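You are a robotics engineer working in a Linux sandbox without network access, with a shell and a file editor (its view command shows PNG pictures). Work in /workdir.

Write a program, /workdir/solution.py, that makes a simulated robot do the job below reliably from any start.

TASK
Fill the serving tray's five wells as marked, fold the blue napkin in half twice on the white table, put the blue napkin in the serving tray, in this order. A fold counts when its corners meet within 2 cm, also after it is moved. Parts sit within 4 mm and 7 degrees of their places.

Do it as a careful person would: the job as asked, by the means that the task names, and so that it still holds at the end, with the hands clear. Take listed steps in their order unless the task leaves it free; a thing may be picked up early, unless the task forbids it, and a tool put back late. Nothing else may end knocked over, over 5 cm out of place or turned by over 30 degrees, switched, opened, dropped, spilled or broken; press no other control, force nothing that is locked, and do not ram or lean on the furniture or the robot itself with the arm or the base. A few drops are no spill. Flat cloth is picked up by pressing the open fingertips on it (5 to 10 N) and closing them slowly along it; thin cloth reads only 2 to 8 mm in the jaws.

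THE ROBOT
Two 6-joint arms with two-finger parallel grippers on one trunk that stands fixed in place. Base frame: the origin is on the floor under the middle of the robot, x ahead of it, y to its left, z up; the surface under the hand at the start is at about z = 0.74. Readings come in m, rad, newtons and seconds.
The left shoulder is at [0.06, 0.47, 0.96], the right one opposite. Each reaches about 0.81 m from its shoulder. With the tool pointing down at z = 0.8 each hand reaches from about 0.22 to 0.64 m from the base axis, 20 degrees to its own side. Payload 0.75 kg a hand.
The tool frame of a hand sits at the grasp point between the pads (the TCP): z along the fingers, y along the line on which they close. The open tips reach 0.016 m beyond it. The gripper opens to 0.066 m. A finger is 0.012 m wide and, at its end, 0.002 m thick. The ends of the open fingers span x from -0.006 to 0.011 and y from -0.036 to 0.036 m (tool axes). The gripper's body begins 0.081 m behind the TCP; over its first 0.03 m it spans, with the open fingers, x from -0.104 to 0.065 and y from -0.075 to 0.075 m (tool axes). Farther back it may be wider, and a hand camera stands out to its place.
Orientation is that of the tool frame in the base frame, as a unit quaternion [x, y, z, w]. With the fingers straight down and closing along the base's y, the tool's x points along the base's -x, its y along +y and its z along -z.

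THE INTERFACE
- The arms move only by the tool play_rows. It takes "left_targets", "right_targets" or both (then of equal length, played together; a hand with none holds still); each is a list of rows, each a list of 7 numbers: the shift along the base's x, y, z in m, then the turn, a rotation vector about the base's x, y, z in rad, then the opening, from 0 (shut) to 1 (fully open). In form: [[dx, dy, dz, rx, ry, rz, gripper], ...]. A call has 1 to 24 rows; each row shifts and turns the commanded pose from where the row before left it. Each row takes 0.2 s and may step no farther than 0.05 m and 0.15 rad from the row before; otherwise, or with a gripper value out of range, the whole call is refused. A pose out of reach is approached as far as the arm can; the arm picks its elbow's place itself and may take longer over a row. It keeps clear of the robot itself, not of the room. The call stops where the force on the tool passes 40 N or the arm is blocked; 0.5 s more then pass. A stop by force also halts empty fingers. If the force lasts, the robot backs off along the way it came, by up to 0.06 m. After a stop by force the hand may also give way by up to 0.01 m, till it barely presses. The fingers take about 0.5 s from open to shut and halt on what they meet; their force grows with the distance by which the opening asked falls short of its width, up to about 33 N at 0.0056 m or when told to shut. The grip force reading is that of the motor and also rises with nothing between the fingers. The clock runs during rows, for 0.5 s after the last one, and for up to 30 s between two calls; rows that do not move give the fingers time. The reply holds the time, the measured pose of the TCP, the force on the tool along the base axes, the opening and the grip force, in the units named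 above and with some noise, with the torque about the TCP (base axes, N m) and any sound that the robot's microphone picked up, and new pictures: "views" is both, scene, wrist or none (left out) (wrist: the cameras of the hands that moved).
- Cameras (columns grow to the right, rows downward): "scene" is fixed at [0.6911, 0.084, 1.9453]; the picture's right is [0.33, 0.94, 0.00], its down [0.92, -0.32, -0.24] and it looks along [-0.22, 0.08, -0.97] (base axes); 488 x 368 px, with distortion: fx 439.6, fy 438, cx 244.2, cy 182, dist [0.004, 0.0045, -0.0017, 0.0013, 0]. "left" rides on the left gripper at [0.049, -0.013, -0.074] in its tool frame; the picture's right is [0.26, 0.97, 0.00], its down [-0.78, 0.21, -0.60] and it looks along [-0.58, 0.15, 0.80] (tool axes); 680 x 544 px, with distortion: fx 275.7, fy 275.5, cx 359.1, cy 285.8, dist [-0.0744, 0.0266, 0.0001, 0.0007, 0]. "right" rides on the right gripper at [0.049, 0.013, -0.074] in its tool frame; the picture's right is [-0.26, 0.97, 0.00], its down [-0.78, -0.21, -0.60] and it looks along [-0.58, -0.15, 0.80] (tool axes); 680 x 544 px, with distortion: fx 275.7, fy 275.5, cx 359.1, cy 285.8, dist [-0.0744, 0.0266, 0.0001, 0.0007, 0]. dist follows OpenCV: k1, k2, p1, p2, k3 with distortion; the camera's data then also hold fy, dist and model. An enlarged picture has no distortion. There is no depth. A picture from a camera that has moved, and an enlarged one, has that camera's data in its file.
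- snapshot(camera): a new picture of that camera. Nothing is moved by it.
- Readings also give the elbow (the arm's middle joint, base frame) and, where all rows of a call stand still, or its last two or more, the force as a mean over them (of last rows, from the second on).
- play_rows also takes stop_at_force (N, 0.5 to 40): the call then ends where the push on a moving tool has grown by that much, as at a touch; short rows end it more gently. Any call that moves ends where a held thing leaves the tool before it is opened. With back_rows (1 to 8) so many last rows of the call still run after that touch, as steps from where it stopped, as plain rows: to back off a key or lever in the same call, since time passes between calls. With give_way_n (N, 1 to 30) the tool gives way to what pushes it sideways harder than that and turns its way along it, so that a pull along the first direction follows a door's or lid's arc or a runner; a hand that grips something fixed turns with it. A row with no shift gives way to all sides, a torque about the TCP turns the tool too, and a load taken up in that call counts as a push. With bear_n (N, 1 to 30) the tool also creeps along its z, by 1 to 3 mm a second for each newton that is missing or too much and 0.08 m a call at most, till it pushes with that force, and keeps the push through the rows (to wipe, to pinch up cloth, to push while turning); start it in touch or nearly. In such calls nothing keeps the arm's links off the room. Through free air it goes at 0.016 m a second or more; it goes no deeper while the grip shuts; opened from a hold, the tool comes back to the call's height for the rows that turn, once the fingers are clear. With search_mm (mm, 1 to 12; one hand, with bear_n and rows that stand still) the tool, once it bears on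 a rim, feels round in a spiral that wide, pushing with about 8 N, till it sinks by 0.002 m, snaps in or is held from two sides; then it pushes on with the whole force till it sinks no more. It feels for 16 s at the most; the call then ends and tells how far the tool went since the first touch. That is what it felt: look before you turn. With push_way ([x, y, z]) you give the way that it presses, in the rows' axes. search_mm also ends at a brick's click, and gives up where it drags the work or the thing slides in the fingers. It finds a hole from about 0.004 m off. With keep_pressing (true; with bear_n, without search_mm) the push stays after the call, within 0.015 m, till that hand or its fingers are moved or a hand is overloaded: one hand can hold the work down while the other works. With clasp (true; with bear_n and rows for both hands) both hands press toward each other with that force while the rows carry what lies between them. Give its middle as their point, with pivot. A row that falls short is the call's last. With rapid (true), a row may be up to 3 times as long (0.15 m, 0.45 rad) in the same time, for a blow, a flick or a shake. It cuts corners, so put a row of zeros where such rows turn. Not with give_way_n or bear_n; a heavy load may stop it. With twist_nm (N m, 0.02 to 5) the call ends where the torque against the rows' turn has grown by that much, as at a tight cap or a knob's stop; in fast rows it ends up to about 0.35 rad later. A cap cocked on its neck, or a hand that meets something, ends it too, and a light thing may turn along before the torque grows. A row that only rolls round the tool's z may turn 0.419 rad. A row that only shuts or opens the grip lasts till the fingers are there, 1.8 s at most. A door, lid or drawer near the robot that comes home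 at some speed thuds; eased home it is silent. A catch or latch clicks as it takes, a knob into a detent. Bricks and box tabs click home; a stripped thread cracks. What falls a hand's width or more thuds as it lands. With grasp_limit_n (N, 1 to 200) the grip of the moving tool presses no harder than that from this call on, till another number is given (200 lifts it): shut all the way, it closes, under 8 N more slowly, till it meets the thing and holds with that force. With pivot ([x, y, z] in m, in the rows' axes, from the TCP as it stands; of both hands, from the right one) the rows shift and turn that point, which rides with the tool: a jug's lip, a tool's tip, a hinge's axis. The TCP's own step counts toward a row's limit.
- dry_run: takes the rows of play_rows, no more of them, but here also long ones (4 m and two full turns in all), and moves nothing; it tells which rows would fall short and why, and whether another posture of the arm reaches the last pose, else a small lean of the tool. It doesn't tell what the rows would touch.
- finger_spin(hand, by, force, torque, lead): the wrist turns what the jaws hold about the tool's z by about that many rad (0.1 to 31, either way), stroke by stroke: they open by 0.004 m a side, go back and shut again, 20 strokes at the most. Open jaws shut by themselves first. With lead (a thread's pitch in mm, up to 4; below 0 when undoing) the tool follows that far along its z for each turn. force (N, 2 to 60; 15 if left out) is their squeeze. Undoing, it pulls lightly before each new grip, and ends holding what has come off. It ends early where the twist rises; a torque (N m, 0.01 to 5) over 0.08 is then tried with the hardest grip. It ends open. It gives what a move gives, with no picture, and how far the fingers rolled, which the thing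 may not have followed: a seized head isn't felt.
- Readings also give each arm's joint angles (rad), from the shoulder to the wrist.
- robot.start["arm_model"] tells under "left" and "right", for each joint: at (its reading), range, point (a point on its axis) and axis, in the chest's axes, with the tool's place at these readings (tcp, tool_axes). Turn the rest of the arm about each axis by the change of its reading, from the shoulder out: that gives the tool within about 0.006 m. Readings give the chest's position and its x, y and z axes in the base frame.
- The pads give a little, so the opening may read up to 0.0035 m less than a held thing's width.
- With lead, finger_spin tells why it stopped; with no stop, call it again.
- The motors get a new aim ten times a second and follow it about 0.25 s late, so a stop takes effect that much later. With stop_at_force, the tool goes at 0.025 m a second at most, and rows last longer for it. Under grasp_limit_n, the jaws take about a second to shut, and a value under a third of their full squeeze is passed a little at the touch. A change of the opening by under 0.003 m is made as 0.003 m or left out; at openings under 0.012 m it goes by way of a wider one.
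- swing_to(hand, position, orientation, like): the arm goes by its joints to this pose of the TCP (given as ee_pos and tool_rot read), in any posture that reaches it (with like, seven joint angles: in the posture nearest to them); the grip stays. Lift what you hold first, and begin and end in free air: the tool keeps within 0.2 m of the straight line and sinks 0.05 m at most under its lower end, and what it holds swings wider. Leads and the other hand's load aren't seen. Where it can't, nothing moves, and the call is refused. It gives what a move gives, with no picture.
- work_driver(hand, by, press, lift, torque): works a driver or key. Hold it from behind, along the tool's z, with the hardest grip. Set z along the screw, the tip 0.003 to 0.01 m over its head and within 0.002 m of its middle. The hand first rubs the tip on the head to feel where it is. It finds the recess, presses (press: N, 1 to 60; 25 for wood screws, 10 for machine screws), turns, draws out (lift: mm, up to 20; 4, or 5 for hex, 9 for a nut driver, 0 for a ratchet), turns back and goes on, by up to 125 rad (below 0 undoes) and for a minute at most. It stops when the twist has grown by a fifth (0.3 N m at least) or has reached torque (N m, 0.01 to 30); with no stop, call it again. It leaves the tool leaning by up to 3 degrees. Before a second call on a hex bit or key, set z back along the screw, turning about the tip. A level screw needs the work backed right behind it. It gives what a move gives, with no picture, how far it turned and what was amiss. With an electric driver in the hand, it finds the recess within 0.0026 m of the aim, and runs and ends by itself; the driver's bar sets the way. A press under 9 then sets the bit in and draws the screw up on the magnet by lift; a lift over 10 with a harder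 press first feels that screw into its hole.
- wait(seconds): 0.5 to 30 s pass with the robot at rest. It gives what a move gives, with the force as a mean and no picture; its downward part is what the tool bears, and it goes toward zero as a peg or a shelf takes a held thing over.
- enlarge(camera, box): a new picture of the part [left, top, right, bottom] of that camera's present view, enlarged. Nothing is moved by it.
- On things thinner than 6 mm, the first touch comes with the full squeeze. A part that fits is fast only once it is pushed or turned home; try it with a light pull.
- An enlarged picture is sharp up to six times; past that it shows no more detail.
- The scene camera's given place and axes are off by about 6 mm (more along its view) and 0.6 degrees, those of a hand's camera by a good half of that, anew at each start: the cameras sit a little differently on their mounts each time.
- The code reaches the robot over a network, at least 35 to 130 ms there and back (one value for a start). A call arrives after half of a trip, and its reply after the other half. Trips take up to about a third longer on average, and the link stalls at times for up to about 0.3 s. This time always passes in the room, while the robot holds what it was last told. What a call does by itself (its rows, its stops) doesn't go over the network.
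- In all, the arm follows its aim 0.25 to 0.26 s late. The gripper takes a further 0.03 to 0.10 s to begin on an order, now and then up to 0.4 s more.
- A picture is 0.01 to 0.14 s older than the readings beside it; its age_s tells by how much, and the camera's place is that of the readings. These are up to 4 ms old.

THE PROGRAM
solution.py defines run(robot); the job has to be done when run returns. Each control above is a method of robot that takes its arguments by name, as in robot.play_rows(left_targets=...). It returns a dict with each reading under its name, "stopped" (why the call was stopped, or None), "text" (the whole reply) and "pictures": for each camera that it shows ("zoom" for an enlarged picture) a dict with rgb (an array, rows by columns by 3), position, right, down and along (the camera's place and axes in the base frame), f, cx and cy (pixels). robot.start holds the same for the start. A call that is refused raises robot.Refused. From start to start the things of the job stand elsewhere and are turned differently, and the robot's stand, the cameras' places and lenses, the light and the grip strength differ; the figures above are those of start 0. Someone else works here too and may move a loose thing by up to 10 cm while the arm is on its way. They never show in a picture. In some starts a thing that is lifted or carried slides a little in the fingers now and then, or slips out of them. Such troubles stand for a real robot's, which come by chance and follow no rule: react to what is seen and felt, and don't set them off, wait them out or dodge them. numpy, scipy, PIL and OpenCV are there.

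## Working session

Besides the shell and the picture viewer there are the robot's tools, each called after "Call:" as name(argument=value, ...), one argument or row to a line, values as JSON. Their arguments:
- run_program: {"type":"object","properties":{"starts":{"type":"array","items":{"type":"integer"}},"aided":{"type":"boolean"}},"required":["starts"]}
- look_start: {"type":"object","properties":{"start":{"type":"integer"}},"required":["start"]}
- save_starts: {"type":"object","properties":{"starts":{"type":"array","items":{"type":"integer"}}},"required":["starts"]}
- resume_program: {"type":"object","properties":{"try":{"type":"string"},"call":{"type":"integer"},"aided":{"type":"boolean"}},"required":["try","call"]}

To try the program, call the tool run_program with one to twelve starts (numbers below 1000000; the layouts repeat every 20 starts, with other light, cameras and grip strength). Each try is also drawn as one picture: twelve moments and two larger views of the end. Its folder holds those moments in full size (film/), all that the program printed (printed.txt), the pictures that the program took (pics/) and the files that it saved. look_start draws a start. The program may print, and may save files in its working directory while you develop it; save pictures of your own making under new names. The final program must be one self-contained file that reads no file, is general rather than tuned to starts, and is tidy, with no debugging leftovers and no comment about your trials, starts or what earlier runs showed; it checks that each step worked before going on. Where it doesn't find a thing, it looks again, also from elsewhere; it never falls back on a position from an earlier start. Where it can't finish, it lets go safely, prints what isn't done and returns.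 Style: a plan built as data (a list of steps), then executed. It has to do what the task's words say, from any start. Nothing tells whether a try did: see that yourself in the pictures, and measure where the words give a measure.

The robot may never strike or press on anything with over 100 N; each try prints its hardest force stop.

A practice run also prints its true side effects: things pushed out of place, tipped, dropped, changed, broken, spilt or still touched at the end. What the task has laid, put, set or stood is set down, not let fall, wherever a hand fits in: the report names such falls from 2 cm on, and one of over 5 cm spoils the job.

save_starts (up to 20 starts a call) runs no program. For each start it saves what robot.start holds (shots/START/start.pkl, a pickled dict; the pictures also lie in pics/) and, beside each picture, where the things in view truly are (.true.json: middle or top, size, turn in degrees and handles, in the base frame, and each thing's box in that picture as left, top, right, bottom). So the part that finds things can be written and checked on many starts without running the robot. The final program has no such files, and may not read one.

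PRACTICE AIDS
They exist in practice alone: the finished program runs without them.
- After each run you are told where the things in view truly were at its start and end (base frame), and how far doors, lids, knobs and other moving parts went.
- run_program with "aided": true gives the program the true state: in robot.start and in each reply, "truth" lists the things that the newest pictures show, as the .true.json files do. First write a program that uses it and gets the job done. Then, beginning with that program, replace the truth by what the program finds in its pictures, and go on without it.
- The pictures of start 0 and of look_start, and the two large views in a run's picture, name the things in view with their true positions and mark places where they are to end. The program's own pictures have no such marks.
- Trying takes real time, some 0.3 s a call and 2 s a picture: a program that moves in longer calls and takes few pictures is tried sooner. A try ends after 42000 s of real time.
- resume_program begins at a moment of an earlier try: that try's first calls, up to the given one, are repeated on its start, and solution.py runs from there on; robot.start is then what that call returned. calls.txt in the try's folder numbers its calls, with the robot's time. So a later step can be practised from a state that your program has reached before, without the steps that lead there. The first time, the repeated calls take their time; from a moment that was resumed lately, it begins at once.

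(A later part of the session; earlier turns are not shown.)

Call:
run_program(
  starts=[512,513,514,515,516,517,518,519,520,521,522,527],
)

```text
start 512: the program ran to its end; ended at 309 s after 168 calls; force stops 0; side effects: none; picture: runs/108_start512/film.png
truly, at the start (base frame, m): serving tray middle [0.477, 0.351, 0.756], turned -92.0 degrees; juice glass middle [0.464, 0.266, 0.786], turned -92.0 degrees; green dip pot middle [0.37, 0.315, 0.769], turned -92.0 degrees; yellow butter pot middle [0.374, 0.415, 0.767], turned -92.0 degrees; white salt shaker middle [0.47, 0.446, 0.773], turned -92.0 degrees; black pepper shaker middle [0.467, 0.361, 0.773], turned -92.0 degrees; blue napkin middle [0.453, -0.127, 0.74], its own corners [[0.232, 0.016, 0.741], [0.311, -0.338, 0.741], [0.664, -0.266, 0.741], [0.585, 0.088, 0.741]], 100% lying open; white table top [0.52, 0.08, 0.74], turned -90.0 degrees; serving tray top [0.435, 0.353, 0.746], turned -92.0 degrees
truly, at the end (base frame, m): serving tray middle [0.477, 0.351, 0.756], turned -92.0 degrees; juice glass middle [0.61, 0.457, 0.798], turned -68.0 degrees; green dip pot middle [0.608, 0.389, 0.781], turned -91.0 degrees; yellow butter pot middle [0.605, 0.326, 0.779], turned -93.0 degrees; white salt shaker middle [0.602, 0.273, 0.785], turned -103.0 degrees; black pepper shaker middle [0.599, 0.227, 0.785], turned -116.0 degrees; blue napkin middle [0.446, 0.339, 0.749], its own corners [[0.374, 0.244, 0.749], [0.368, 0.238, 0.747], [0.368, 0.24, 0.747], [0.371, 0.252, 0.749]], 27% lying open; white table top [0.52, 0.08, 0.74], turned -90.0 degrees; serving tray top [0.435, 0.353, 0.746], turned -92.0 degrees; yellow screw cap middle [0.28, -0.543, 0.757],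 turned 0.0 degrees; red screw cap middle [0.28, -0.478, 0.757], turned 0.0 degrees; blue screw cap middle [0.28, -0.608, 0.757], turned 0.0 degrees; white dripper middle [0.355, -0.503, 0.76], turned 0.0 degrees; white dripper middle [0.355, -0.551, 0.76], turned 0.0 degrees; white dripper middle [0.355, -0.599, 0.76], turned 0.0 degrees; dripper stand middle [0.355, -0.575, 0.748], turned -90.0 degrees
Done: find the tray and its parts.
Done: stand the butter pot in its well.
Done: stand the dip pot in its well.
Done: stand the salt shaker in its well.
Done: stand the pepper shaker in its well.
Done: stand the juice glass in its well.
Done: fold the napkin in half.
Done: take the folded napkin's open corner.
Done: fold the napkin in half again.
Done: lay the napkin in the tray.
Done: see that the salt shaker still stands upright.
Done: see that the pepper shaker still stands upright.
Done: check the filled tray.

start 513: the program ran to its end; ended at 303 s after 159 calls; force stops 0; side effects: none; picture: runs/108_start513/film.png
truly, at the start (base frame, m): serving tray middle [0.611, 0.399, 0.756], turned 2.0 degrees; juice glass middle [0.696, 0.392, 0.786], turned 2.0 degrees; green dip pot middle [0.655, 0.296, 0.769], turned 2.0 degrees; yellow butter pot middle [0.555, 0.292, 0.767], turned 2.0 degrees; white salt shaker middle [0.516, 0.385, 0.773], turned 2.0 degrees; black pepper shaker middle [0.601, 0.388, 0.773], turned 2.0 degrees; blue napkin middle [0.434, -0.015, 0.74], its own corners [[0.254, 0.178, 0.741], [0.245, -0.185, 0.741], [0.605, -0.201, 0.741], [0.614, 0.162, 0.741]], 100% lying open; white table top [0.52, 0.18, 0.74], turned -90.0 degrees; serving tray top [0.612, 0.357, 0.746], turned 2.0 degrees
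truly, at the end (base frame, m): serving tray middle [0.61, 0.399, 0.756], turned 2.0 degrees; juice glass middle [0.492, 0.523, 0.798], turned -2.0 degrees; green dip pot middle [0.562, 0.525, 0.781], turned 44.0 degrees; yellow butter pot middle [0.625, 0.528, 0.779], turned 27.0 degrees; white salt shaker middle [0.677, 0.53, 0.785], turned 27.0 degrees; black pepper shaker middle [0.725, 0.531, 0.785], turned 16.0 degrees; blue napkin middle [0.617, 0.355, 0.749], its own corners [[0.542, 0.259, 0.75], [0.537, 0.256, 0.747], [0.536, 0.266, 0.748], [0.539, 0.268, 0.749]], 26% lying open; white table top [0.52, 0.18, 0.74], turned -90.0 degrees; serving tray top [0.612, 0.357, 0.746], turned 2.0 degrees; blue screw cap middle [0.28, -0.508, 0.757], turned 0.0 degrees; green screw cap middle [0.28, -0.573, 0.757], turned 0.0 degrees; yellow screw cap middle [0.28, -0.443, 0.757], turned 0.0 degrees; white dripper middle [0.355, -0.499, 0.76], turned 0.0 degrees; white dripper middle [0.355, -0.547, 0.76], turned 0.0 degrees; white dripper middle [0.355, -0.451, 0.76], turned 0.0 degrees; dripper stand middle [0.355, -0.475, 0.748], turned -90.0 degrees
Done: find the tray and its parts.
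Done: stand the butter pot in its well.
Done: stand the dip pot in its well.
Done: stand the salt shaker in its well.
Done: stand the pepper shaker in its well.
Done: stand the juice glass in its well.
Done: fold the napkin in half.
Done: take the folded napkin's open corner.
Done: fold the napkin in half again.
Done: lay the napkin in the tray.
Done: see that the salt shaker still stands upright.
Done: see that the pepper shaker still stands upright.
Done: check the filled tray.

start 514: the program ran to its end; ended at 539 s after 281 calls; force stops 0; side effects: none; picture: runs/108_start514/film.png
truly, at the start (base frame, m): serving tray middle [0.528, 0.38, 0.756], turned -174.0 degrees; juice glass middle [0.442, 0.38, 0.786], turned -174.0 degrees; green dip pot middle [0.476, 0.48, 0.769], turned -174.0 degrees; yellow butter pot middle [0.576, 0.491, 0.767], turned -174.0 degrees; white salt shaker middle [0.621, 0.4, 0.773], turned -174.0 degrees; black pepper shaker middle [0.537, 0.391, 0.773], turned -174.0 degrees; blue napkin middle [0.434, -0.046, 0.74], its own corners [[0.232, 0.123, 0.741], [0.268, -0.239, 0.741], [0.627, -0.209, 0.741], [0.59, 0.152, 0.741]], 100% lying open; white table top [0.52, 0.13, 0.74], turned -90.0 degrees; serving tray top [0.523, 0.421, 0.746], turned -174.0 degrees
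truly, at the end (base frame, m): serving tray middle [0.528, 0.38, 0.756], turned -174.0 degrees; juice glass middle [0.654, 0.265, 0.798], turned 168.0 degrees; green dip pot middle [0.585, 0.257, 0.781], turned 150.0 degrees; yellow butter pot middle [0.522, 0.249, 0.779], turned 163.0 degrees; white salt shaker middle [0.468, 0.245, 0.785], turned 161.0 degrees; black pepper shaker middle [0.421, 0.239, 0.785], turned 162.0 degrees; blue napkin middle [0.5, 0.421, 0.75], its own corners [[0.421, 0.324, 0.747], [0.416, 0.326, 0.747], [0.415, 0.333, 0.748], [0.422, 0.336, 0.749]], 26% lying open; white table top [0.52, 0.13, 0.74], turned -90.0 degrees; serving tray top [0.523, 0.421, 0.746], turned -174.0 degrees; yellow screw cap middle [0.28, -0.493, 0.757], turned 0.0 degrees; blue screw cap middle [0.28, -0.558, 0.757], turned 0.0 degrees; red screw cap middle [0.28, -0.428, 0.757], turned 0.0 degrees; white dripper middle [0.355, -0.501, 0.76], turned 0.0 degrees; white dripper middle [0.355, -0.549, 0.76], turned 0.0 degrees; white dripper middle [0.355, -0.453, 0.76], turned 0.0 degrees; green screw cap middle [0.28, -0.623, 0.757], turned 0.0 degrees
Done: find the tray and its parts.
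Done: stand the butter pot in its well.
Done: stand the dip pot in its well.
Done: stand the salt shaker in its well.
Done: stand the pepper shaker in its well.
Trying again: the juice glass is caught on the rim.
Trying again: an arm was stopped on its way (stopped in row 5 (left hand): the held thing left the tool; the commanded pose is now the measured one).
Trying again: the juice glass or the tray has moved.
Trying again: an arm was stopped on its way (stopped in row 9 (left hand): the held thing left the tool; the commanded pose is now the measured one).
Done: stand the juice glass in its well.
Done: fold the napkin in half.
Done: take the folded napkin's open corner.
Done: fold the napkin in half again.
Done: lay the napkin in the tray.
Done: see that the salt shaker still stands upright.
Done: see that the pepper shaker still stands upright.
Done: check the filled tray.

start 515: the program ran to its end; ended at 334 s after 174 calls; force stops 0; side effects: none; picture: runs/108_start515/film.png
truly, at the start (base frame, m): serving tray middle [0.538, 0.354, 0.756], turned 87.0 degrees; juice glass middle [0.553, 0.438, 0.786], turned 87.0 degrees; green dip pot middle [0.645, 0.388, 0.769], turned 87.0 degrees; yellow butter pot middle [0.639, 0.288, 0.767], turned 87.0 degrees; white salt shaker middle [0.543, 0.258, 0.773], turned 87.0 degrees; black pepper shaker middle [0.547, 0.343, 0.773], turned 87.0 degrees; blue napkin middle [0.495, -0.02, 0.74], its own corners [[0.311, 0.169, 0.741], [0.309, -0.194, 0.741], [0.67, -0.203, 0.741], [0.672, 0.161, 0.741]], 100% lying open; white table top [0.57, 0.13, 0.74], turned -90.0 degrees; serving tray top [0.579, 0.351, 0.746], turned 87.0 degrees
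truly, at the end (base frame, m): serving tray middle [0.538, 0.354, 0.756], turned 87.0 degrees; juice glass middle [0.404, 0.249, 0.798], turned 49.0 degrees; green dip pot middle [0.407, 0.318, 0.781], turned 63.0 degrees; yellow butter pot middle [0.411, 0.381, 0.779], turned 101.0 degrees; white salt shaker middle [0.415, 0.435, 0.785], turned 99.0 degrees; black pepper shaker middle [0.415, 0.481, 0.785], turned 135.0 degrees; blue napkin middle [0.596, 0.357, 0.749], its own corners [[0.689, 0.278, 0.748], [0.688, 0.272, 0.747], [0.686, 0.271, 0.747], [0.679, 0.276, 0.749]], 26% lying open; white table top [0.57, 0.13, 0.74], turned -90.0 degrees; serving tray top [0.579, 0.351, 0.746], turned 87.0 degrees; yellow screw cap middle [0.33, -0.493, 0.757], turned 0.0 degrees; blue screw cap middle [0.33, -0.558, 0.757], turned 0.0 degrees; red screw cap middle [0.33, -0.428, 0.757], turned 0.0 degrees; green screw cap middle [0.33, -0.623, 0.757], turned 0.0 degrees; white dripper middle [0.405, -0.501, 0.76], turned 0.0 degrees; white dripper middle [0.405, -0.549, 0.76], turned 0.0 degrees; dripper stand middle [0.405, -0.525, 0.748], turned -90.0 degrees
Done: find the tray and its parts.
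Done: stand the butter pot in its well.
Done: stand the dip pot in its well.
Done: stand the salt shaker in its well.
Trying again: the pepper shaker or the tray has moved.
Done: stand the pepper shaker in its well.
Done: stand the juice glass in its well.
Done: fold the napkin in half.
Done: take the folded napkin's open corner.
Done: fold the napkin in half again.
Done: lay the napkin in the tray.
Done: see that the salt shaker still stands upright.
Done: see that the pepper shaker still stands upright.
Done: check the filled tray.

start 516: the program ran to its end; ended at 342 s after 186 calls; force stops 0; side effects: none; picture: runs/108_start516/film.png
truly, at the start (base frame, m): serving tray middle [0.528, 0.376, 0.756], turned -81.0 degrees; juice glass middle [0.53, 0.291, 0.786], turned -81.0 degrees; green dip pot middle [0.43, 0.321, 0.769], turned -81.0 degrees; yellow butter pot middle [0.415, 0.42, 0.767], turned -81.0 degrees; white salt shaker middle [0.504, 0.469, 0.773], turned -81.0 degrees; black pepper shaker middle [0.516, 0.385, 0.773], turned -81.0 degrees; blue napkin middle [0.451, -0.076, 0.74], its own corners [[0.287, 0.13, 0.741], [0.25, -0.231, 0.741], [0.607, -0.275, 0.741], [0.644, 0.086, 0.741]], 100% lying open; white table top [0.52, 0.13, 0.74], turned -90.0 degrees; serving tray top [0.487, 0.37, 0.746], turned -81.0 degrees
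truly, at the end (base frame, m): serving tray middle [0.528, 0.376, 0.756], turned -82.0 degrees; juice glass middle [0.639, 0.506, 0.798], turned -58.0 degrees; green dip pot middle [0.649, 0.439, 0.781], turned -84.0 degrees; yellow butter pot middle [0.657, 0.375, 0.779], turned 52.0 degrees; white salt shaker middle [0.665, 0.323, 0.785], turned -126.0 degrees; black pepper shaker middle [0.672, 0.277, 0.785], turned -55.0 degrees; blue napkin middle [0.49, 0.37, 0.749], its own corners [[0.423, 0.269, 0.748], [0.416, 0.268, 0.747], [0.414, 0.27, 0.747], [0.42, 0.279, 0.748]], 27% lying open; white table top [0.52, 0.13, 0.74], turned -90.0 degrees; serving tray top [0.487, 0.37, 0.746], turned -82.0 degrees; yellow screw cap middle [0.28, -0.493, 0.757], turned 0.0 degrees; red screw cap middle [0.28, -0.428, 0.757], turned 0.0 degrees; blue screw cap middle [0.28, -0.558, 0.757], turned 0.0 degrees; white dripper middle [0.355, -0.501, 0.76], turned 0.0 degrees; white dripper middle [0.355, -0.453, 0.76], turned 0.0 degrees; white dripper middle [0.355, -0.549, 0.76], turned 0.0 degrees; green screw cap middle [0.28, -0.623, 0.757], turned 0.0 degrees
Done: find the tray and its parts.
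Done: stand the butter pot in its well.
Done: stand the dip pot in its well.
Done: stand the salt shaker in its well.
Trying again: the pepper shaker is caught on the rim.
Done: stand the pepper shaker in its well.
Done: stand the juice glass in its well.
Done: fold the napkin in half.
Done: take the folded napkin's open corner.
Done: fold the napkin in half again.
Done: lay the napkin in the tray.
Done: see that the salt shaker still stands upright.
Done: see that the pepper shaker still stands upright.
Done: check the filled tray.

start 517: the program ran to its end; ended at 309 s after 160 calls; force stops 0; side effects: none; picture: runs/108_start517/film.png
truly, at the start (base frame, m): serving tray middle [0.561, 0.351, 0.756], turned 78.0 degrees; juice glass middle [0.588, 0.432, 0.786], turned 78.0 degrees; green dip pot middle [0.672, 0.369, 0.769], turned 78.0 degrees; yellow butter pot middle [0.652, 0.271, 0.767], turned 78.0 degrees; white salt shaker middle [0.552, 0.256, 0.773], turned 78.0 degrees; black pepper shaker middle [0.569, 0.339, 0.773], turned 78.0 degrees; blue napkin middle [0.495, -0.02, 0.74], its own corners [[0.311, 0.169, 0.741], [0.309, -0.194, 0.741], [0.67, -0.203, 0.741], [0.672, 0.161, 0.741]], 100% lying open; white table top [0.57, 0.13, 0.74], turned -90.0 degrees; serving tray top [0.602, 0.343, 0.746], turned 78.0 degrees
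truly, at the end (base frame, m): serving tray middle [0.561, 0.351, 0.756], turned 78.0 degrees; juice glass middle [0.414, 0.268, 0.798], turned 54.0 degrees; green dip pot middle [0.428, 0.335, 0.781], turned 43.0 degrees; yellow butter pot middle [0.441, 0.396, 0.779], turned 92.0 degrees; white salt shaker middle [0.452, 0.449, 0.785], turned 103.0 degrees; black pepper shaker middle [0.461, 0.495, 0.785], turned 103.0 degrees; blue napkin middle [0.613, 0.342, 0.749], its own corners [[0.692, 0.242, 0.747], [0.689, 0.243, 0.747], [0.684, 0.248, 0.748], [0.68, 0.245, 0.748]], 26% lying open; white table top [0.57, 0.13, 0.74], turned -90.0 degrees; serving tray top [0.602, 0.343, 0.746], turned 78.0 degrees; yellow screw cap middle [0.33, -0.493, 0.757], turned 0.0 degrees; blue screw cap middle [0.33, -0.558, 0.757], turned 0.0 degrees; red screw cap middle [0.33, -0.428, 0.757], turned 0.0 degrees; green screw cap middle [0.33, -0.623, 0.757], turned 0.0 degrees; white dripper middle [0.405, -0.501, 0.76], turned 0.0 degrees; white dripper middle [0.405, -0.549, 0.76], turned 0.0 degrees; dripper stand middle [0.405, -0.525, 0.748], turned -90.0 degrees
Done: find the tray and its parts.
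Done: stand the butter pot in its well.
Done: stand the dip pot in its well.
Done: stand the salt shaker in its well.
Done: stand the pepper shaker in its well.
Done: stand the juice glass in its well.
Done: fold the napkin in half.
Done: take the folded napkin's open corner.
Done: fold the napkin in half again.
Done: lay the napkin in the tray.
Done: see that the salt shaker still stands upright.
Done: see that the pepper shaker still stands upright.
Done: check the filled tray.

start 518: the program ran to its end; ended at 316 s after 164 calls; force stops 0; side effects: none; picture: runs/108_start518/film.png
truly, at the start (base frame, m): serving tray middle [0.462, 0.382, 0.756], turned -13.0 degrees; juice glass middle [0.543, 0.354, 0.786], turned -13.0 degrees; green dip pot middle [0.478, 0.271, 0.769], turned -13.0 degrees; yellow butter pot middle [0.381, 0.293, 0.767], turned -13.0 degrees; white salt shaker middle [0.367, 0.393, 0.773], turned -13.0 degrees; black pepper shaker middle [0.45, 0.374, 0.773], turned -13.0 degrees; blue napkin middle [0.491, -0.081, 0.74], its own corners [[0.293, 0.093, 0.741], [0.32, -0.269, 0.741], [0.679, -0.249, 0.741], [0.652, 0.113, 0.741]], 100% lying open; white table top [0.57, 0.13, 0.74], turned -90.0 degrees; serving tray top [0.453, 0.342, 0.746], turned -13.0 degrees
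truly, at the end (base frame, m): serving tray middle [0.462, 0.382, 0.756], turned -13.0 degrees; juice glass middle [0.38, 0.531, 0.798], turned 12.0 degrees; green dip pot middle [0.447, 0.516, 0.781], turned 45.0 degrees; yellow butter pot middle [0.51, 0.503, 0.779], turned 24.0 degrees; white salt shaker middle [0.56, 0.491, 0.785], turned 12.0 degrees; black pepper shaker middle [0.608, 0.481, 0.785], turned 0.0 degrees; blue napkin middle [0.456, 0.336, 0.749], its own corners [[0.357, 0.263, 0.748], [0.35, 0.267, 0.747], [0.355, 0.272, 0.748], [0.358, 0.273, 0.749]], 26% lying open; white table top [0.57, 0.13, 0.74], turned -90.0 degrees; serving tray top [0.453, 0.342, 0.746], turned -13.0 degrees; yellow screw cap middle [0.33, -0.493, 0.757], turned 0.0 degrees; blue screw cap middle [0.33, -0.558, 0.757], turned 0.0 degrees; red screw cap middle [0.33, -0.428, 0.757], turned 0.0 degrees; green screw cap middle [0.33, -0.623, 0.757], turned 0.0 degrees; white dripper middle [0.405, -0.501, 0.76], turned 0.0 degrees; white dripper middle [0.405, -0.549, 0.76], turned 0.0 degrees; dripper stand middle [0.405, -0.525, 0.748], turned -90.0 degrees
Done: find the tray and its parts.
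Done: stand the butter pot in its well.
Trying again: an arm was stopped on its way (stopped in row 5 (left hand): the held thing left the tool; the commanded pose is now the measured one).
Done: stand the dip pot in its well.
Done: stand the salt shaker in its well.
Done: stand the pepper shaker in its well.
Done: stand the juice glass in its well.
Done: fold the napkin in half.
Done: take the folded napkin's open corner.
Done: fold the napkin in half again.
Done: lay the napkin in the tray.
Done: see that the salt shaker still stands upright.
Done: see that the pepper shaker still stands upright.
Done: check the filled tray.

start 519: the program ran to its end; ended at 293 s after 154 calls; force stops 0; side effects: none; picture: runs/108_start519/film.png
truly, at the start (base frame, m): serving tray middle [0.567, 0.369, 0.756], turned 71.0 degrees; juice glass middle [0.604, 0.446, 0.786], turned 71.0 degrees; green dip pot middle [0.679, 0.372, 0.769], turned 71.0 degrees; yellow butter pot middle [0.646, 0.278, 0.767], turned 71.0 degrees; white salt shaker middle [0.545, 0.276, 0.773], turned 71.0 degrees; black pepper shaker middle [0.573, 0.356, 0.773], turned 71.0 degrees; blue napkin middle [0.527, -0.059, 0.74], its own corners [[0.355, 0.141, 0.741], [0.331, -0.221, 0.741], [0.69, -0.252, 0.741], [0.714, 0.11, 0.741]], 100% lying open; white table top [0.57, 0.13, 0.74], turned -90.0 degrees; serving tray top [0.606, 0.356, 0.746], turned 71.0 degrees
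truly, at the end (base frame, m): serving tray middle [0.566, 0.369, 0.756], turned 71.0 degrees; juice glass middle [0.407, 0.306, 0.798], turned 47.0 degrees; green dip pot middle [0.432, 0.371, 0.781], turned 28.0 degrees; yellow butter pot middle [0.452, 0.43, 0.779], turned 96.0 degrees; white salt shaker middle [0.468, 0.48, 0.785], turned 93.0 degrees; black pepper shaker middle [0.484, 0.524, 0.785], turned 94.0 degrees; blue napkin middle [0.608, 0.359, 0.749], its own corners [[0.652, 0.244, 0.749], [0.649, 0.244, 0.747], [0.645, 0.242, 0.747], [0.646, 0.244, 0.749]], 26% lying open; white table top [0.57, 0.13, 0.74], turned -90.0 degrees; serving tray top [0.606, 0.356, 0.746], turned 71.0 degrees; yellow screw cap middle [0.33, -0.493, 0.757], turned 0.0 degrees; blue screw cap middle [0.33, -0.558, 0.757], turned 0.0 degrees; red screw cap middle [0.33, -0.428, 0.757], turned 0.0 degrees; green screw cap middle [0.33, -0.623, 0.757], turned 0.0 degrees; white dripper middle [0.405, -0.501, 0.76], turned 0.0 degrees; white dripper middle [0.405, -0.453, 0.76], turned 0.0 degrees; white dripper middle [0.405, -0.549, 0.76], turned 0.0 degrees
Done: find the tray and its parts.
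Done: stand the butter pot in its well.
Done: stand the dip pot in its well.
Done: stand the salt shaker in its well.
Done: stand the pepper shaker in its well.
Done: stand the juice glass in its well.
Done: fold the napkin in half.
Done: take the folded napkin's open corner.
Done: fold the napkin in half again.
Done: lay the napkin in the tray.
Done: see that the salt shaker still stands upright.
Done: see that the pepper shaker still stands upright.
Done: check the filled tray.

start 520: the program ran to its end; ended at 303 s after 159 calls; force stops 0; side effects: none; picture: runs/108_start520/film.png
truly, at the start (base frame, m): serving tray middle [0.568, 0.34, 0.756], turned 86.0 degrees; juice glass middle [0.585, 0.424, 0.786], turned 86.0 degrees; green dip pot middle [0.676, 0.372, 0.769], turned 86.0 degrees; yellow butter pot middle [0.668, 0.272, 0.767], turned 86.0 degrees; white salt shaker middle [0.571, 0.245, 0.773], turned 86.0 degrees; black pepper shaker middle [0.578, 0.329, 0.773], turned 86.0 degrees; blue napkin middle [0.445, -0.02, 0.74], its own corners [[0.261, 0.169, 0.741], [0.259, -0.194, 0.741], [0.62, -0.203, 0.741], [0.622, 0.161, 0.741]], 100% lying open; white table top [0.52, 0.13, 0.74], turned -90.0 degrees; serving tray top [0.61, 0.337, 0.746], turned 86.0 degrees
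truly, at the end (base frame, m): serving tray middle [0.568, 0.34, 0.756], turned 86.0 degrees; juice glass middle [0.431, 0.238, 0.798], turned 59.0 degrees; green dip pot middle [0.438, 0.307, 0.781], turned 49.0 degrees; yellow butter pot middle [0.442, 0.37, 0.779], turned 101.0 degrees; white salt shaker middle [0.445, 0.422, 0.785], turned 110.0 degrees; black pepper shaker middle [0.449, 0.47, 0.785], turned 98.0 degrees; blue napkin middle [0.625, 0.346, 0.749], its own corners [[0.719, 0.263, 0.748], [0.712, 0.258, 0.747], [0.708, 0.259, 0.748], [0.705, 0.26, 0.749]], 26% lying open; white table top [0.52, 0.13, 0.74], turned -90.0 degrees; serving tray top [0.61, 0.337, 0.746], turned 86.0 degrees; yellow screw cap middle [0.28, -0.493, 0.757], turned 0.0 degrees; blue screw cap middle [0.28, -0.558, 0.757], turned 0.0 degrees; red screw cap middle [0.28, -0.428, 0.757], turned 0.0 degrees; white dripper middle [0.355, -0.501, 0.76], turned 0.0 degrees; white dripper middle [0.355, -0.453, 0.76], turned 0.0 degrees; white dripper middle [0.355, -0.549, 0.76], turned 0.0 degrees; green screw cap middle [0.28, -0.623, 0.757], turned 0.0 degrees
Done: find the tray and its parts.
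Done: stand the butter pot in its well.
Done: stand the dip pot in its well.
Done: stand the salt shaker in its well.
Done: stand the pepper shaker in its well.
Done: stand the juice glass in its well.
Done: fold the napkin in half.
Done: take the folded napkin's open corner.
Done: fold the napkin in half again.
Done: lay the napkin in the tray.
Done: see that the salt shaker still stands upright.
Done: see that the pepper shaker still stands upright.
Done: check the filled tray.

start 521: the program ran to its end; ended at 513 s after 258 calls; force stops 0; side effects: none; picture: runs/108_start521/film.png
truly, at the start (base frame, m): serving tray middle [0.503, 0.396, 0.756], turned -98.0 degrees; juice glass middle [0.481, 0.313, 0.786], turned -98.0 degrees; green dip pot middle [0.393, 0.371, 0.769], turned -98.0 degrees; yellow butter pot middle [0.407, 0.47, 0.767], turned -98.0 degrees; white salt shaker middle [0.506, 0.492, 0.773], turned -98.0 degrees; black pepper shaker middle [0.494, 0.407, 0.773], turned -98.0 degrees; blue napkin middle [0.485, -0.081, 0.74], its own corners [[0.329, 0.131, 0.741], [0.28, -0.227, 0.741], [0.633, -0.286, 0.741], [0.685, 0.074, 0.741]], 100% lying open; white table top [0.52, 0.13, 0.74], turned -90.0 degrees; serving tray top [0.462, 0.402, 0.746], turned -98.0 degrees
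truly, at the end (base frame, m): serving tray middle [0.503, 0.396, 0.756], turned -98.0 degrees; juice glass middle [0.646, 0.49, 0.798], turned -62.0 degrees; green dip pot middle [0.635, 0.421, 0.781], turned -100.0 degrees; yellow butter pot middle [0.627, 0.358, 0.779], turned -110.0 degrees; white salt shaker middle [0.62, 0.306, 0.785], turned -17.0 degrees; black pepper shaker middle [0.614, 0.258, 0.785], turned -147.0 degrees; blue napkin middle [0.466, 0.391, 0.749], its own corners [[0.368, 0.305, 0.747], [0.378, 0.311, 0.747], [0.379, 0.314, 0.748], [0.369, 0.316, 0.747]], 26% lying open; white table top [0.52, 0.13, 0.74], turned -90.0 degrees; serving tray top [0.462, 0.402, 0.746], turned -98.0 degrees; yellow screw cap middle [0.28, -0.493, 0.757], turned 0.0 degrees; blue screw cap middle [0.28, -0.558, 0.757], turned 0.0 degrees; red screw cap middle [0.28, -0.428, 0.757], turned 0.0 degrees; white dripper middle [0.355, -0.501, 0.76], turned 0.0 degrees; white dripper middle [0.355, -0.549, 0.76], turned 0.0 degrees; white dripper middle [0.355, -0.453, 0.76], turned 0.0 degrees; green screw cap middle [0.28, -0.623, 0.757], turned 0.0 degrees
Done: find the tray and its parts.
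Done: stand the butter pot in its well.
Done: stand the dip pot in its well.
Trying again: an arm was stopped on its way (stopped in row 9 (left hand): the held thing left the tool; the commanded pose is now the measured one).
The salt shaker has fallen over.
Trying again: the pepper shaker or the tray has moved.
Trying again: the pepper shaker is caught on the rim.
The salt shaker has fallen over.
Done: stand the salt shaker in its well.
Done: stand the pepper shaker in its well.
Done: stand the juice glass in its well.
Done: fold the napkin in half.
Done: take the folded napkin's open corner.
Done: fold the napkin in half again.
Done: lay the napkin in the tray.
Done: see that the salt shaker still stands upright.
Done: see that the pepper shaker still stands upright.
Done: check the filled tray.

start 522: the program ran to its end; ended at 347 s after 196 calls; force stops 0; side effects: none; picture: runs/108_start522/film.png
truly, at the start (base frame, m): serving tray middle [0.565, 0.343, 0.756], turned -88.0 degrees; juice glass middle [0.557, 0.258, 0.786], turned -88.0 degrees; green dip pot middle [0.461, 0.3, 0.769], turned -88.0 degrees; yellow butter pot middle [0.458, 0.4, 0.767], turned -88.0 degrees; white salt shaker middle [0.552, 0.438, 0.773], turned -88.0 degrees; black pepper shaker middle [0.554, 0.353, 0.773], turned -88.0 degrees; blue napkin middle [0.442, -0.074, 0.74], its own corners [[0.27, 0.125, 0.741], [0.247, -0.237, 0.741], [0.606, -0.266, 0.741], [0.628, 0.096, 0.741]], 100% lying open; white table top [0.52, 0.13, 0.74], turned -90.0 degrees; serving tray top [0.523, 0.342, 0.746], turned -88.0 degrees
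truly, at the end (base frame, m): serving tray middle [0.564, 0.343, 0.756], turned -88.0 degrees; juice glass middle [0.688, 0.46, 0.798], turned -78.0 degrees; green dip pot middle [0.691, 0.391, 0.781], turned -42.0 degrees; yellow butter pot middle [0.692, 0.328, 0.779], turned -80.0 degrees; white salt shaker middle [0.695, 0.275, 0.785], turned -117.0 degrees; black pepper shaker middle [0.695, 0.227, 0.785], turned -75.0 degrees; blue napkin middle [0.523, 0.341, 0.749], its own corners [[0.442, 0.252, 0.749], [0.437, 0.247, 0.747], [0.438, 0.251, 0.748], [0.44, 0.26, 0.749]], 26% lying open; white table top [0.52, 0.13, 0.74], turned -90.0 degrees; serving tray top [0.523, 0.342, 0.746], turned -88.0 degrees; yellow screw cap middle [0.28, -0.493, 0.757], turned 0.0 degrees; blue screw cap middle [0.28, -0.558, 0.757], turned 0.0 degrees; red screw cap middle [0.28, -0.428, 0.757], turned 0.0 degrees; white dripper middle [0.355, -0.501, 0.76], turned 0.0 degrees; white dripper middle [0.355, -0.549, 0.76], turned 0.0 degrees; green screw cap middle [0.28, -0.623, 0.757], turned 0.0 degrees; white dripper middle [0.355, -0.453, 0.76], turned 0.0 degrees
Done: find the tray and its parts.
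Trying again: the butter pot is caught on the rim.
Done: stand the butter pot in its well.
Done: stand the dip pot in its well.
Done: stand the salt shaker in its well.
Done: stand the pepper shaker in its well.
Done: stand the juice glass in its well.
Done: fold the napkin in half.
Done: take the folded napkin's open corner.
Done: fold the napkin in half again.
Done: lay the napkin in the tray.
Done: see that the salt shaker still stands upright.
Done: see that the pepper shaker still stands upright.
Done: check the filled tray.

start 527: the program ran to its end; ended at 307 s after 150 calls; force stops 0; side effects: none; picture: runs/108_start527/film.png
truly, at the start (base frame, m): serving tray middle [0.461, 0.385, 0.756], turned 177.0 degrees; juice glass middle [0.377, 0.399, 0.786], turned 177.0 degrees; green dip pot middle [0.427, 0.492, 0.769], turned 177.0 degrees; yellow butter pot middle [0.526, 0.487, 0.767], turned 177.0 degrees; white salt shaker middle [0.557, 0.39, 0.773], turned 177.0 degrees; black pepper shaker middle [0.472, 0.394, 0.773], turned 177.0 degrees; blue napkin middle [0.481, -0.078, 0.74], its own corners [[0.306, 0.119, 0.741], [0.288, -0.244, 0.741], [0.647, -0.268, 0.741], [0.665, 0.094, 0.741]], 100% lying open; white table top [0.57, 0.13, 0.74], turned -90.0 degrees; serving tray top [0.463, 0.426, 0.746], turned 177.0 degrees
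truly, at the end (base frame, m): serving tray middle [0.461, 0.385, 0.756], turned 177.0 degrees; juice glass middle [0.566, 0.25, 0.798], turned 178.0 degrees; green dip pot middle [0.498, 0.255, 0.781], turned 142.0 degrees; yellow butter pot middle [0.435, 0.257, 0.779], turned 154.0 degrees; white salt shaker middle [0.381, 0.261, 0.785], turned 152.0 degrees; black pepper shaker middle [0.335, 0.262, 0.785], turned 165.0 degrees; blue napkin middle [0.47, 0.419, 0.749], its own corners [[0.388, 0.332, 0.75], [0.379, 0.33, 0.747], [0.379, 0.334, 0.748], [0.386, 0.343, 0.749]], 27% lying open; white table top [0.57, 0.13, 0.74], turned -90.0 degrees; serving tray top [0.463, 0.426, 0.746], turned 177.0 degrees; yellow screw cap middle [0.33, -0.493, 0.757], turned 0.0 degrees; red screw cap middle [0.33, -0.428, 0.757], turned 0.0 degrees; blue screw cap middle [0.33, -0.558, 0.757], turned 0.0 degrees; white dripper middle [0.405, -0.501, 0.76], turned 0.0 degrees; green screw cap middle [0.33, -0.623, 0.757], turned 0.0 degrees; white dripper middle [0.405, -0.453, 0.76], turned 0.0 degrees; white dripper middle [0.405, -0.549, 0.76], turned 0.0 degrees
Done: find the tray and its parts.
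Done: stand the butter pot in its well.
Done: stand the dip pot in its well.
Done: stand the salt shaker in its well.
Done: stand the pepper shaker in its well.
Done: stand the juice glass in its well.
Done: fold the napkin in half.
Done: take the folded napkin's open corner.
Done: fold the napkin in half again.
Done: lay the napkin in the tray.
Done: see that the salt shaker still stands upright.
Done: see that the pepper shaker still stands upright.
Done: check the filled tray.
```

```bash
cd /workdir && cmp solution.py dev/solution_108.py && echo same && python3 - <<'E'
import numpy as np
C={512:[[0.374, 0.244, 0.749], [0.368, 0.238, 0.747], [0.368, 0.24, 0.747], [0.371, 0.252, 0.749]],
513:[[0.542, 0.259, 0.75], [0.537, 0.256, 0.747], [0.536, 0.266, 0.748], [0.539, 0.268, 0.749]],
514:[[0.421, 0.324, 0.747], [0.416, 0.326, 0.747], [0.415, 0.333, 0.748], [0.422, 0.336, 0.749]],
515:[[0.689, 0.278, 0.748], [0.688, 0.272, 0.747], [0.686, 0.271, 0.747], [0.679, 0.276, 0.749]],
516:[[0.423, 0.269, 0.748], [0.416, 0.268, 0.747], [0.414, 0.27, 0.747], [0.42, 0.279, 0.748]],
517:[[0.692, 0.242, 0.747], [0.689, 0.243, 0.747], [0.684, 0.248, 0.748], [0.68, 0.245, 0.748]],
518:[[0.357, 0.263, 0.748], [0.35, 0.267, 0.747], [0.355, 0.272, 0.748], [0.358, 0.273, 0.749]],
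519:[[0.652, 0.244, 0.749], [0.649, 0.244, 0.747], [0.645, 0.242, 0.747], [0.646, 0.244, 0.749]],
520:[[0.719, 0.263, 0.748], [0.712, 0.258, 0.747], [0.708, 0.259, 0.748], [0.705, 0.26, 0.749]],
521:[[0.368, 0.305, 0.747], [0.378, 0.311, 0.747], [0.379, 0.314, 0.748], [0.369, 0.316, 0.747]],
522:[[0.442, 0.252, 0.749], [0.437, 0.247, 0.747], [0.438, 0.251, 0.748], [0.44, 0.26, 0.749]],
527:[[0.388, 0.332, 0.75], [0.379, 0.33, 0.747], [0.379, 0.334, 0.748], [0.386, 0.343, 0.749]]}
for s,c in C.items():
    c=np.array(c); print(s, round(1e3*np.linalg.norm(c[:,None]-c,axis=2).max()), end=' | ')
E
echo; cat dev/endv.sh; ls runs/108_start512 runs/108_start512/film; dev/endv.sh 108 512 513 514 515 516 517 518 519 520 521 522 527
```

```text
same
512 14 | 513 12 | 514 12 | 515 10 | 516 12 | 517 12 | 518 10 | 519 8 | 520 14 | 521 14 | 522 13 | 527 15 | 
#!/bin/bash
cd /workdir; r=$1; shift; python3 - $r "$@" <<'P'
import sys,glob,cv2,numpy as np
T=[]
for s in sys.argv[2:]:
    f=sorted(glob.glob(f'runs/{sys.argv[1]}_start{s}/pics/*zoom.png'))[-1]; im=cv2.imread(f); h,w=im.shape[:2]; k=int(min(h,w)*0.42)
    im=cv2.resize(im[h//2-k:h//2+k,w//2-k:w//2+k],(300,300),interpolation=cv2.INTER_AREA); cv2.putText(im,s,(4,16),0,0.6,(0,0,255),2); T.append(im)
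T+=[0*T[0]]*(-len(T)%4); cv2.imwrite('dev/t.png',np.vstack([np.hstack(T[i:i+4]) for i in range(0,len(T),4)]))
P
runs/108_start512:
calls.txt
film
film.png
pics
printed.txt
solution.py

runs/108_start512/film:
00_0s.png
01_28s.png
02_54s.png
03_90s.png
04_117s.png
05_149s.png
06_173s.png
07_197s.png
08_236s.png
09_261s.png
10_288s.png
11_309s.png
```

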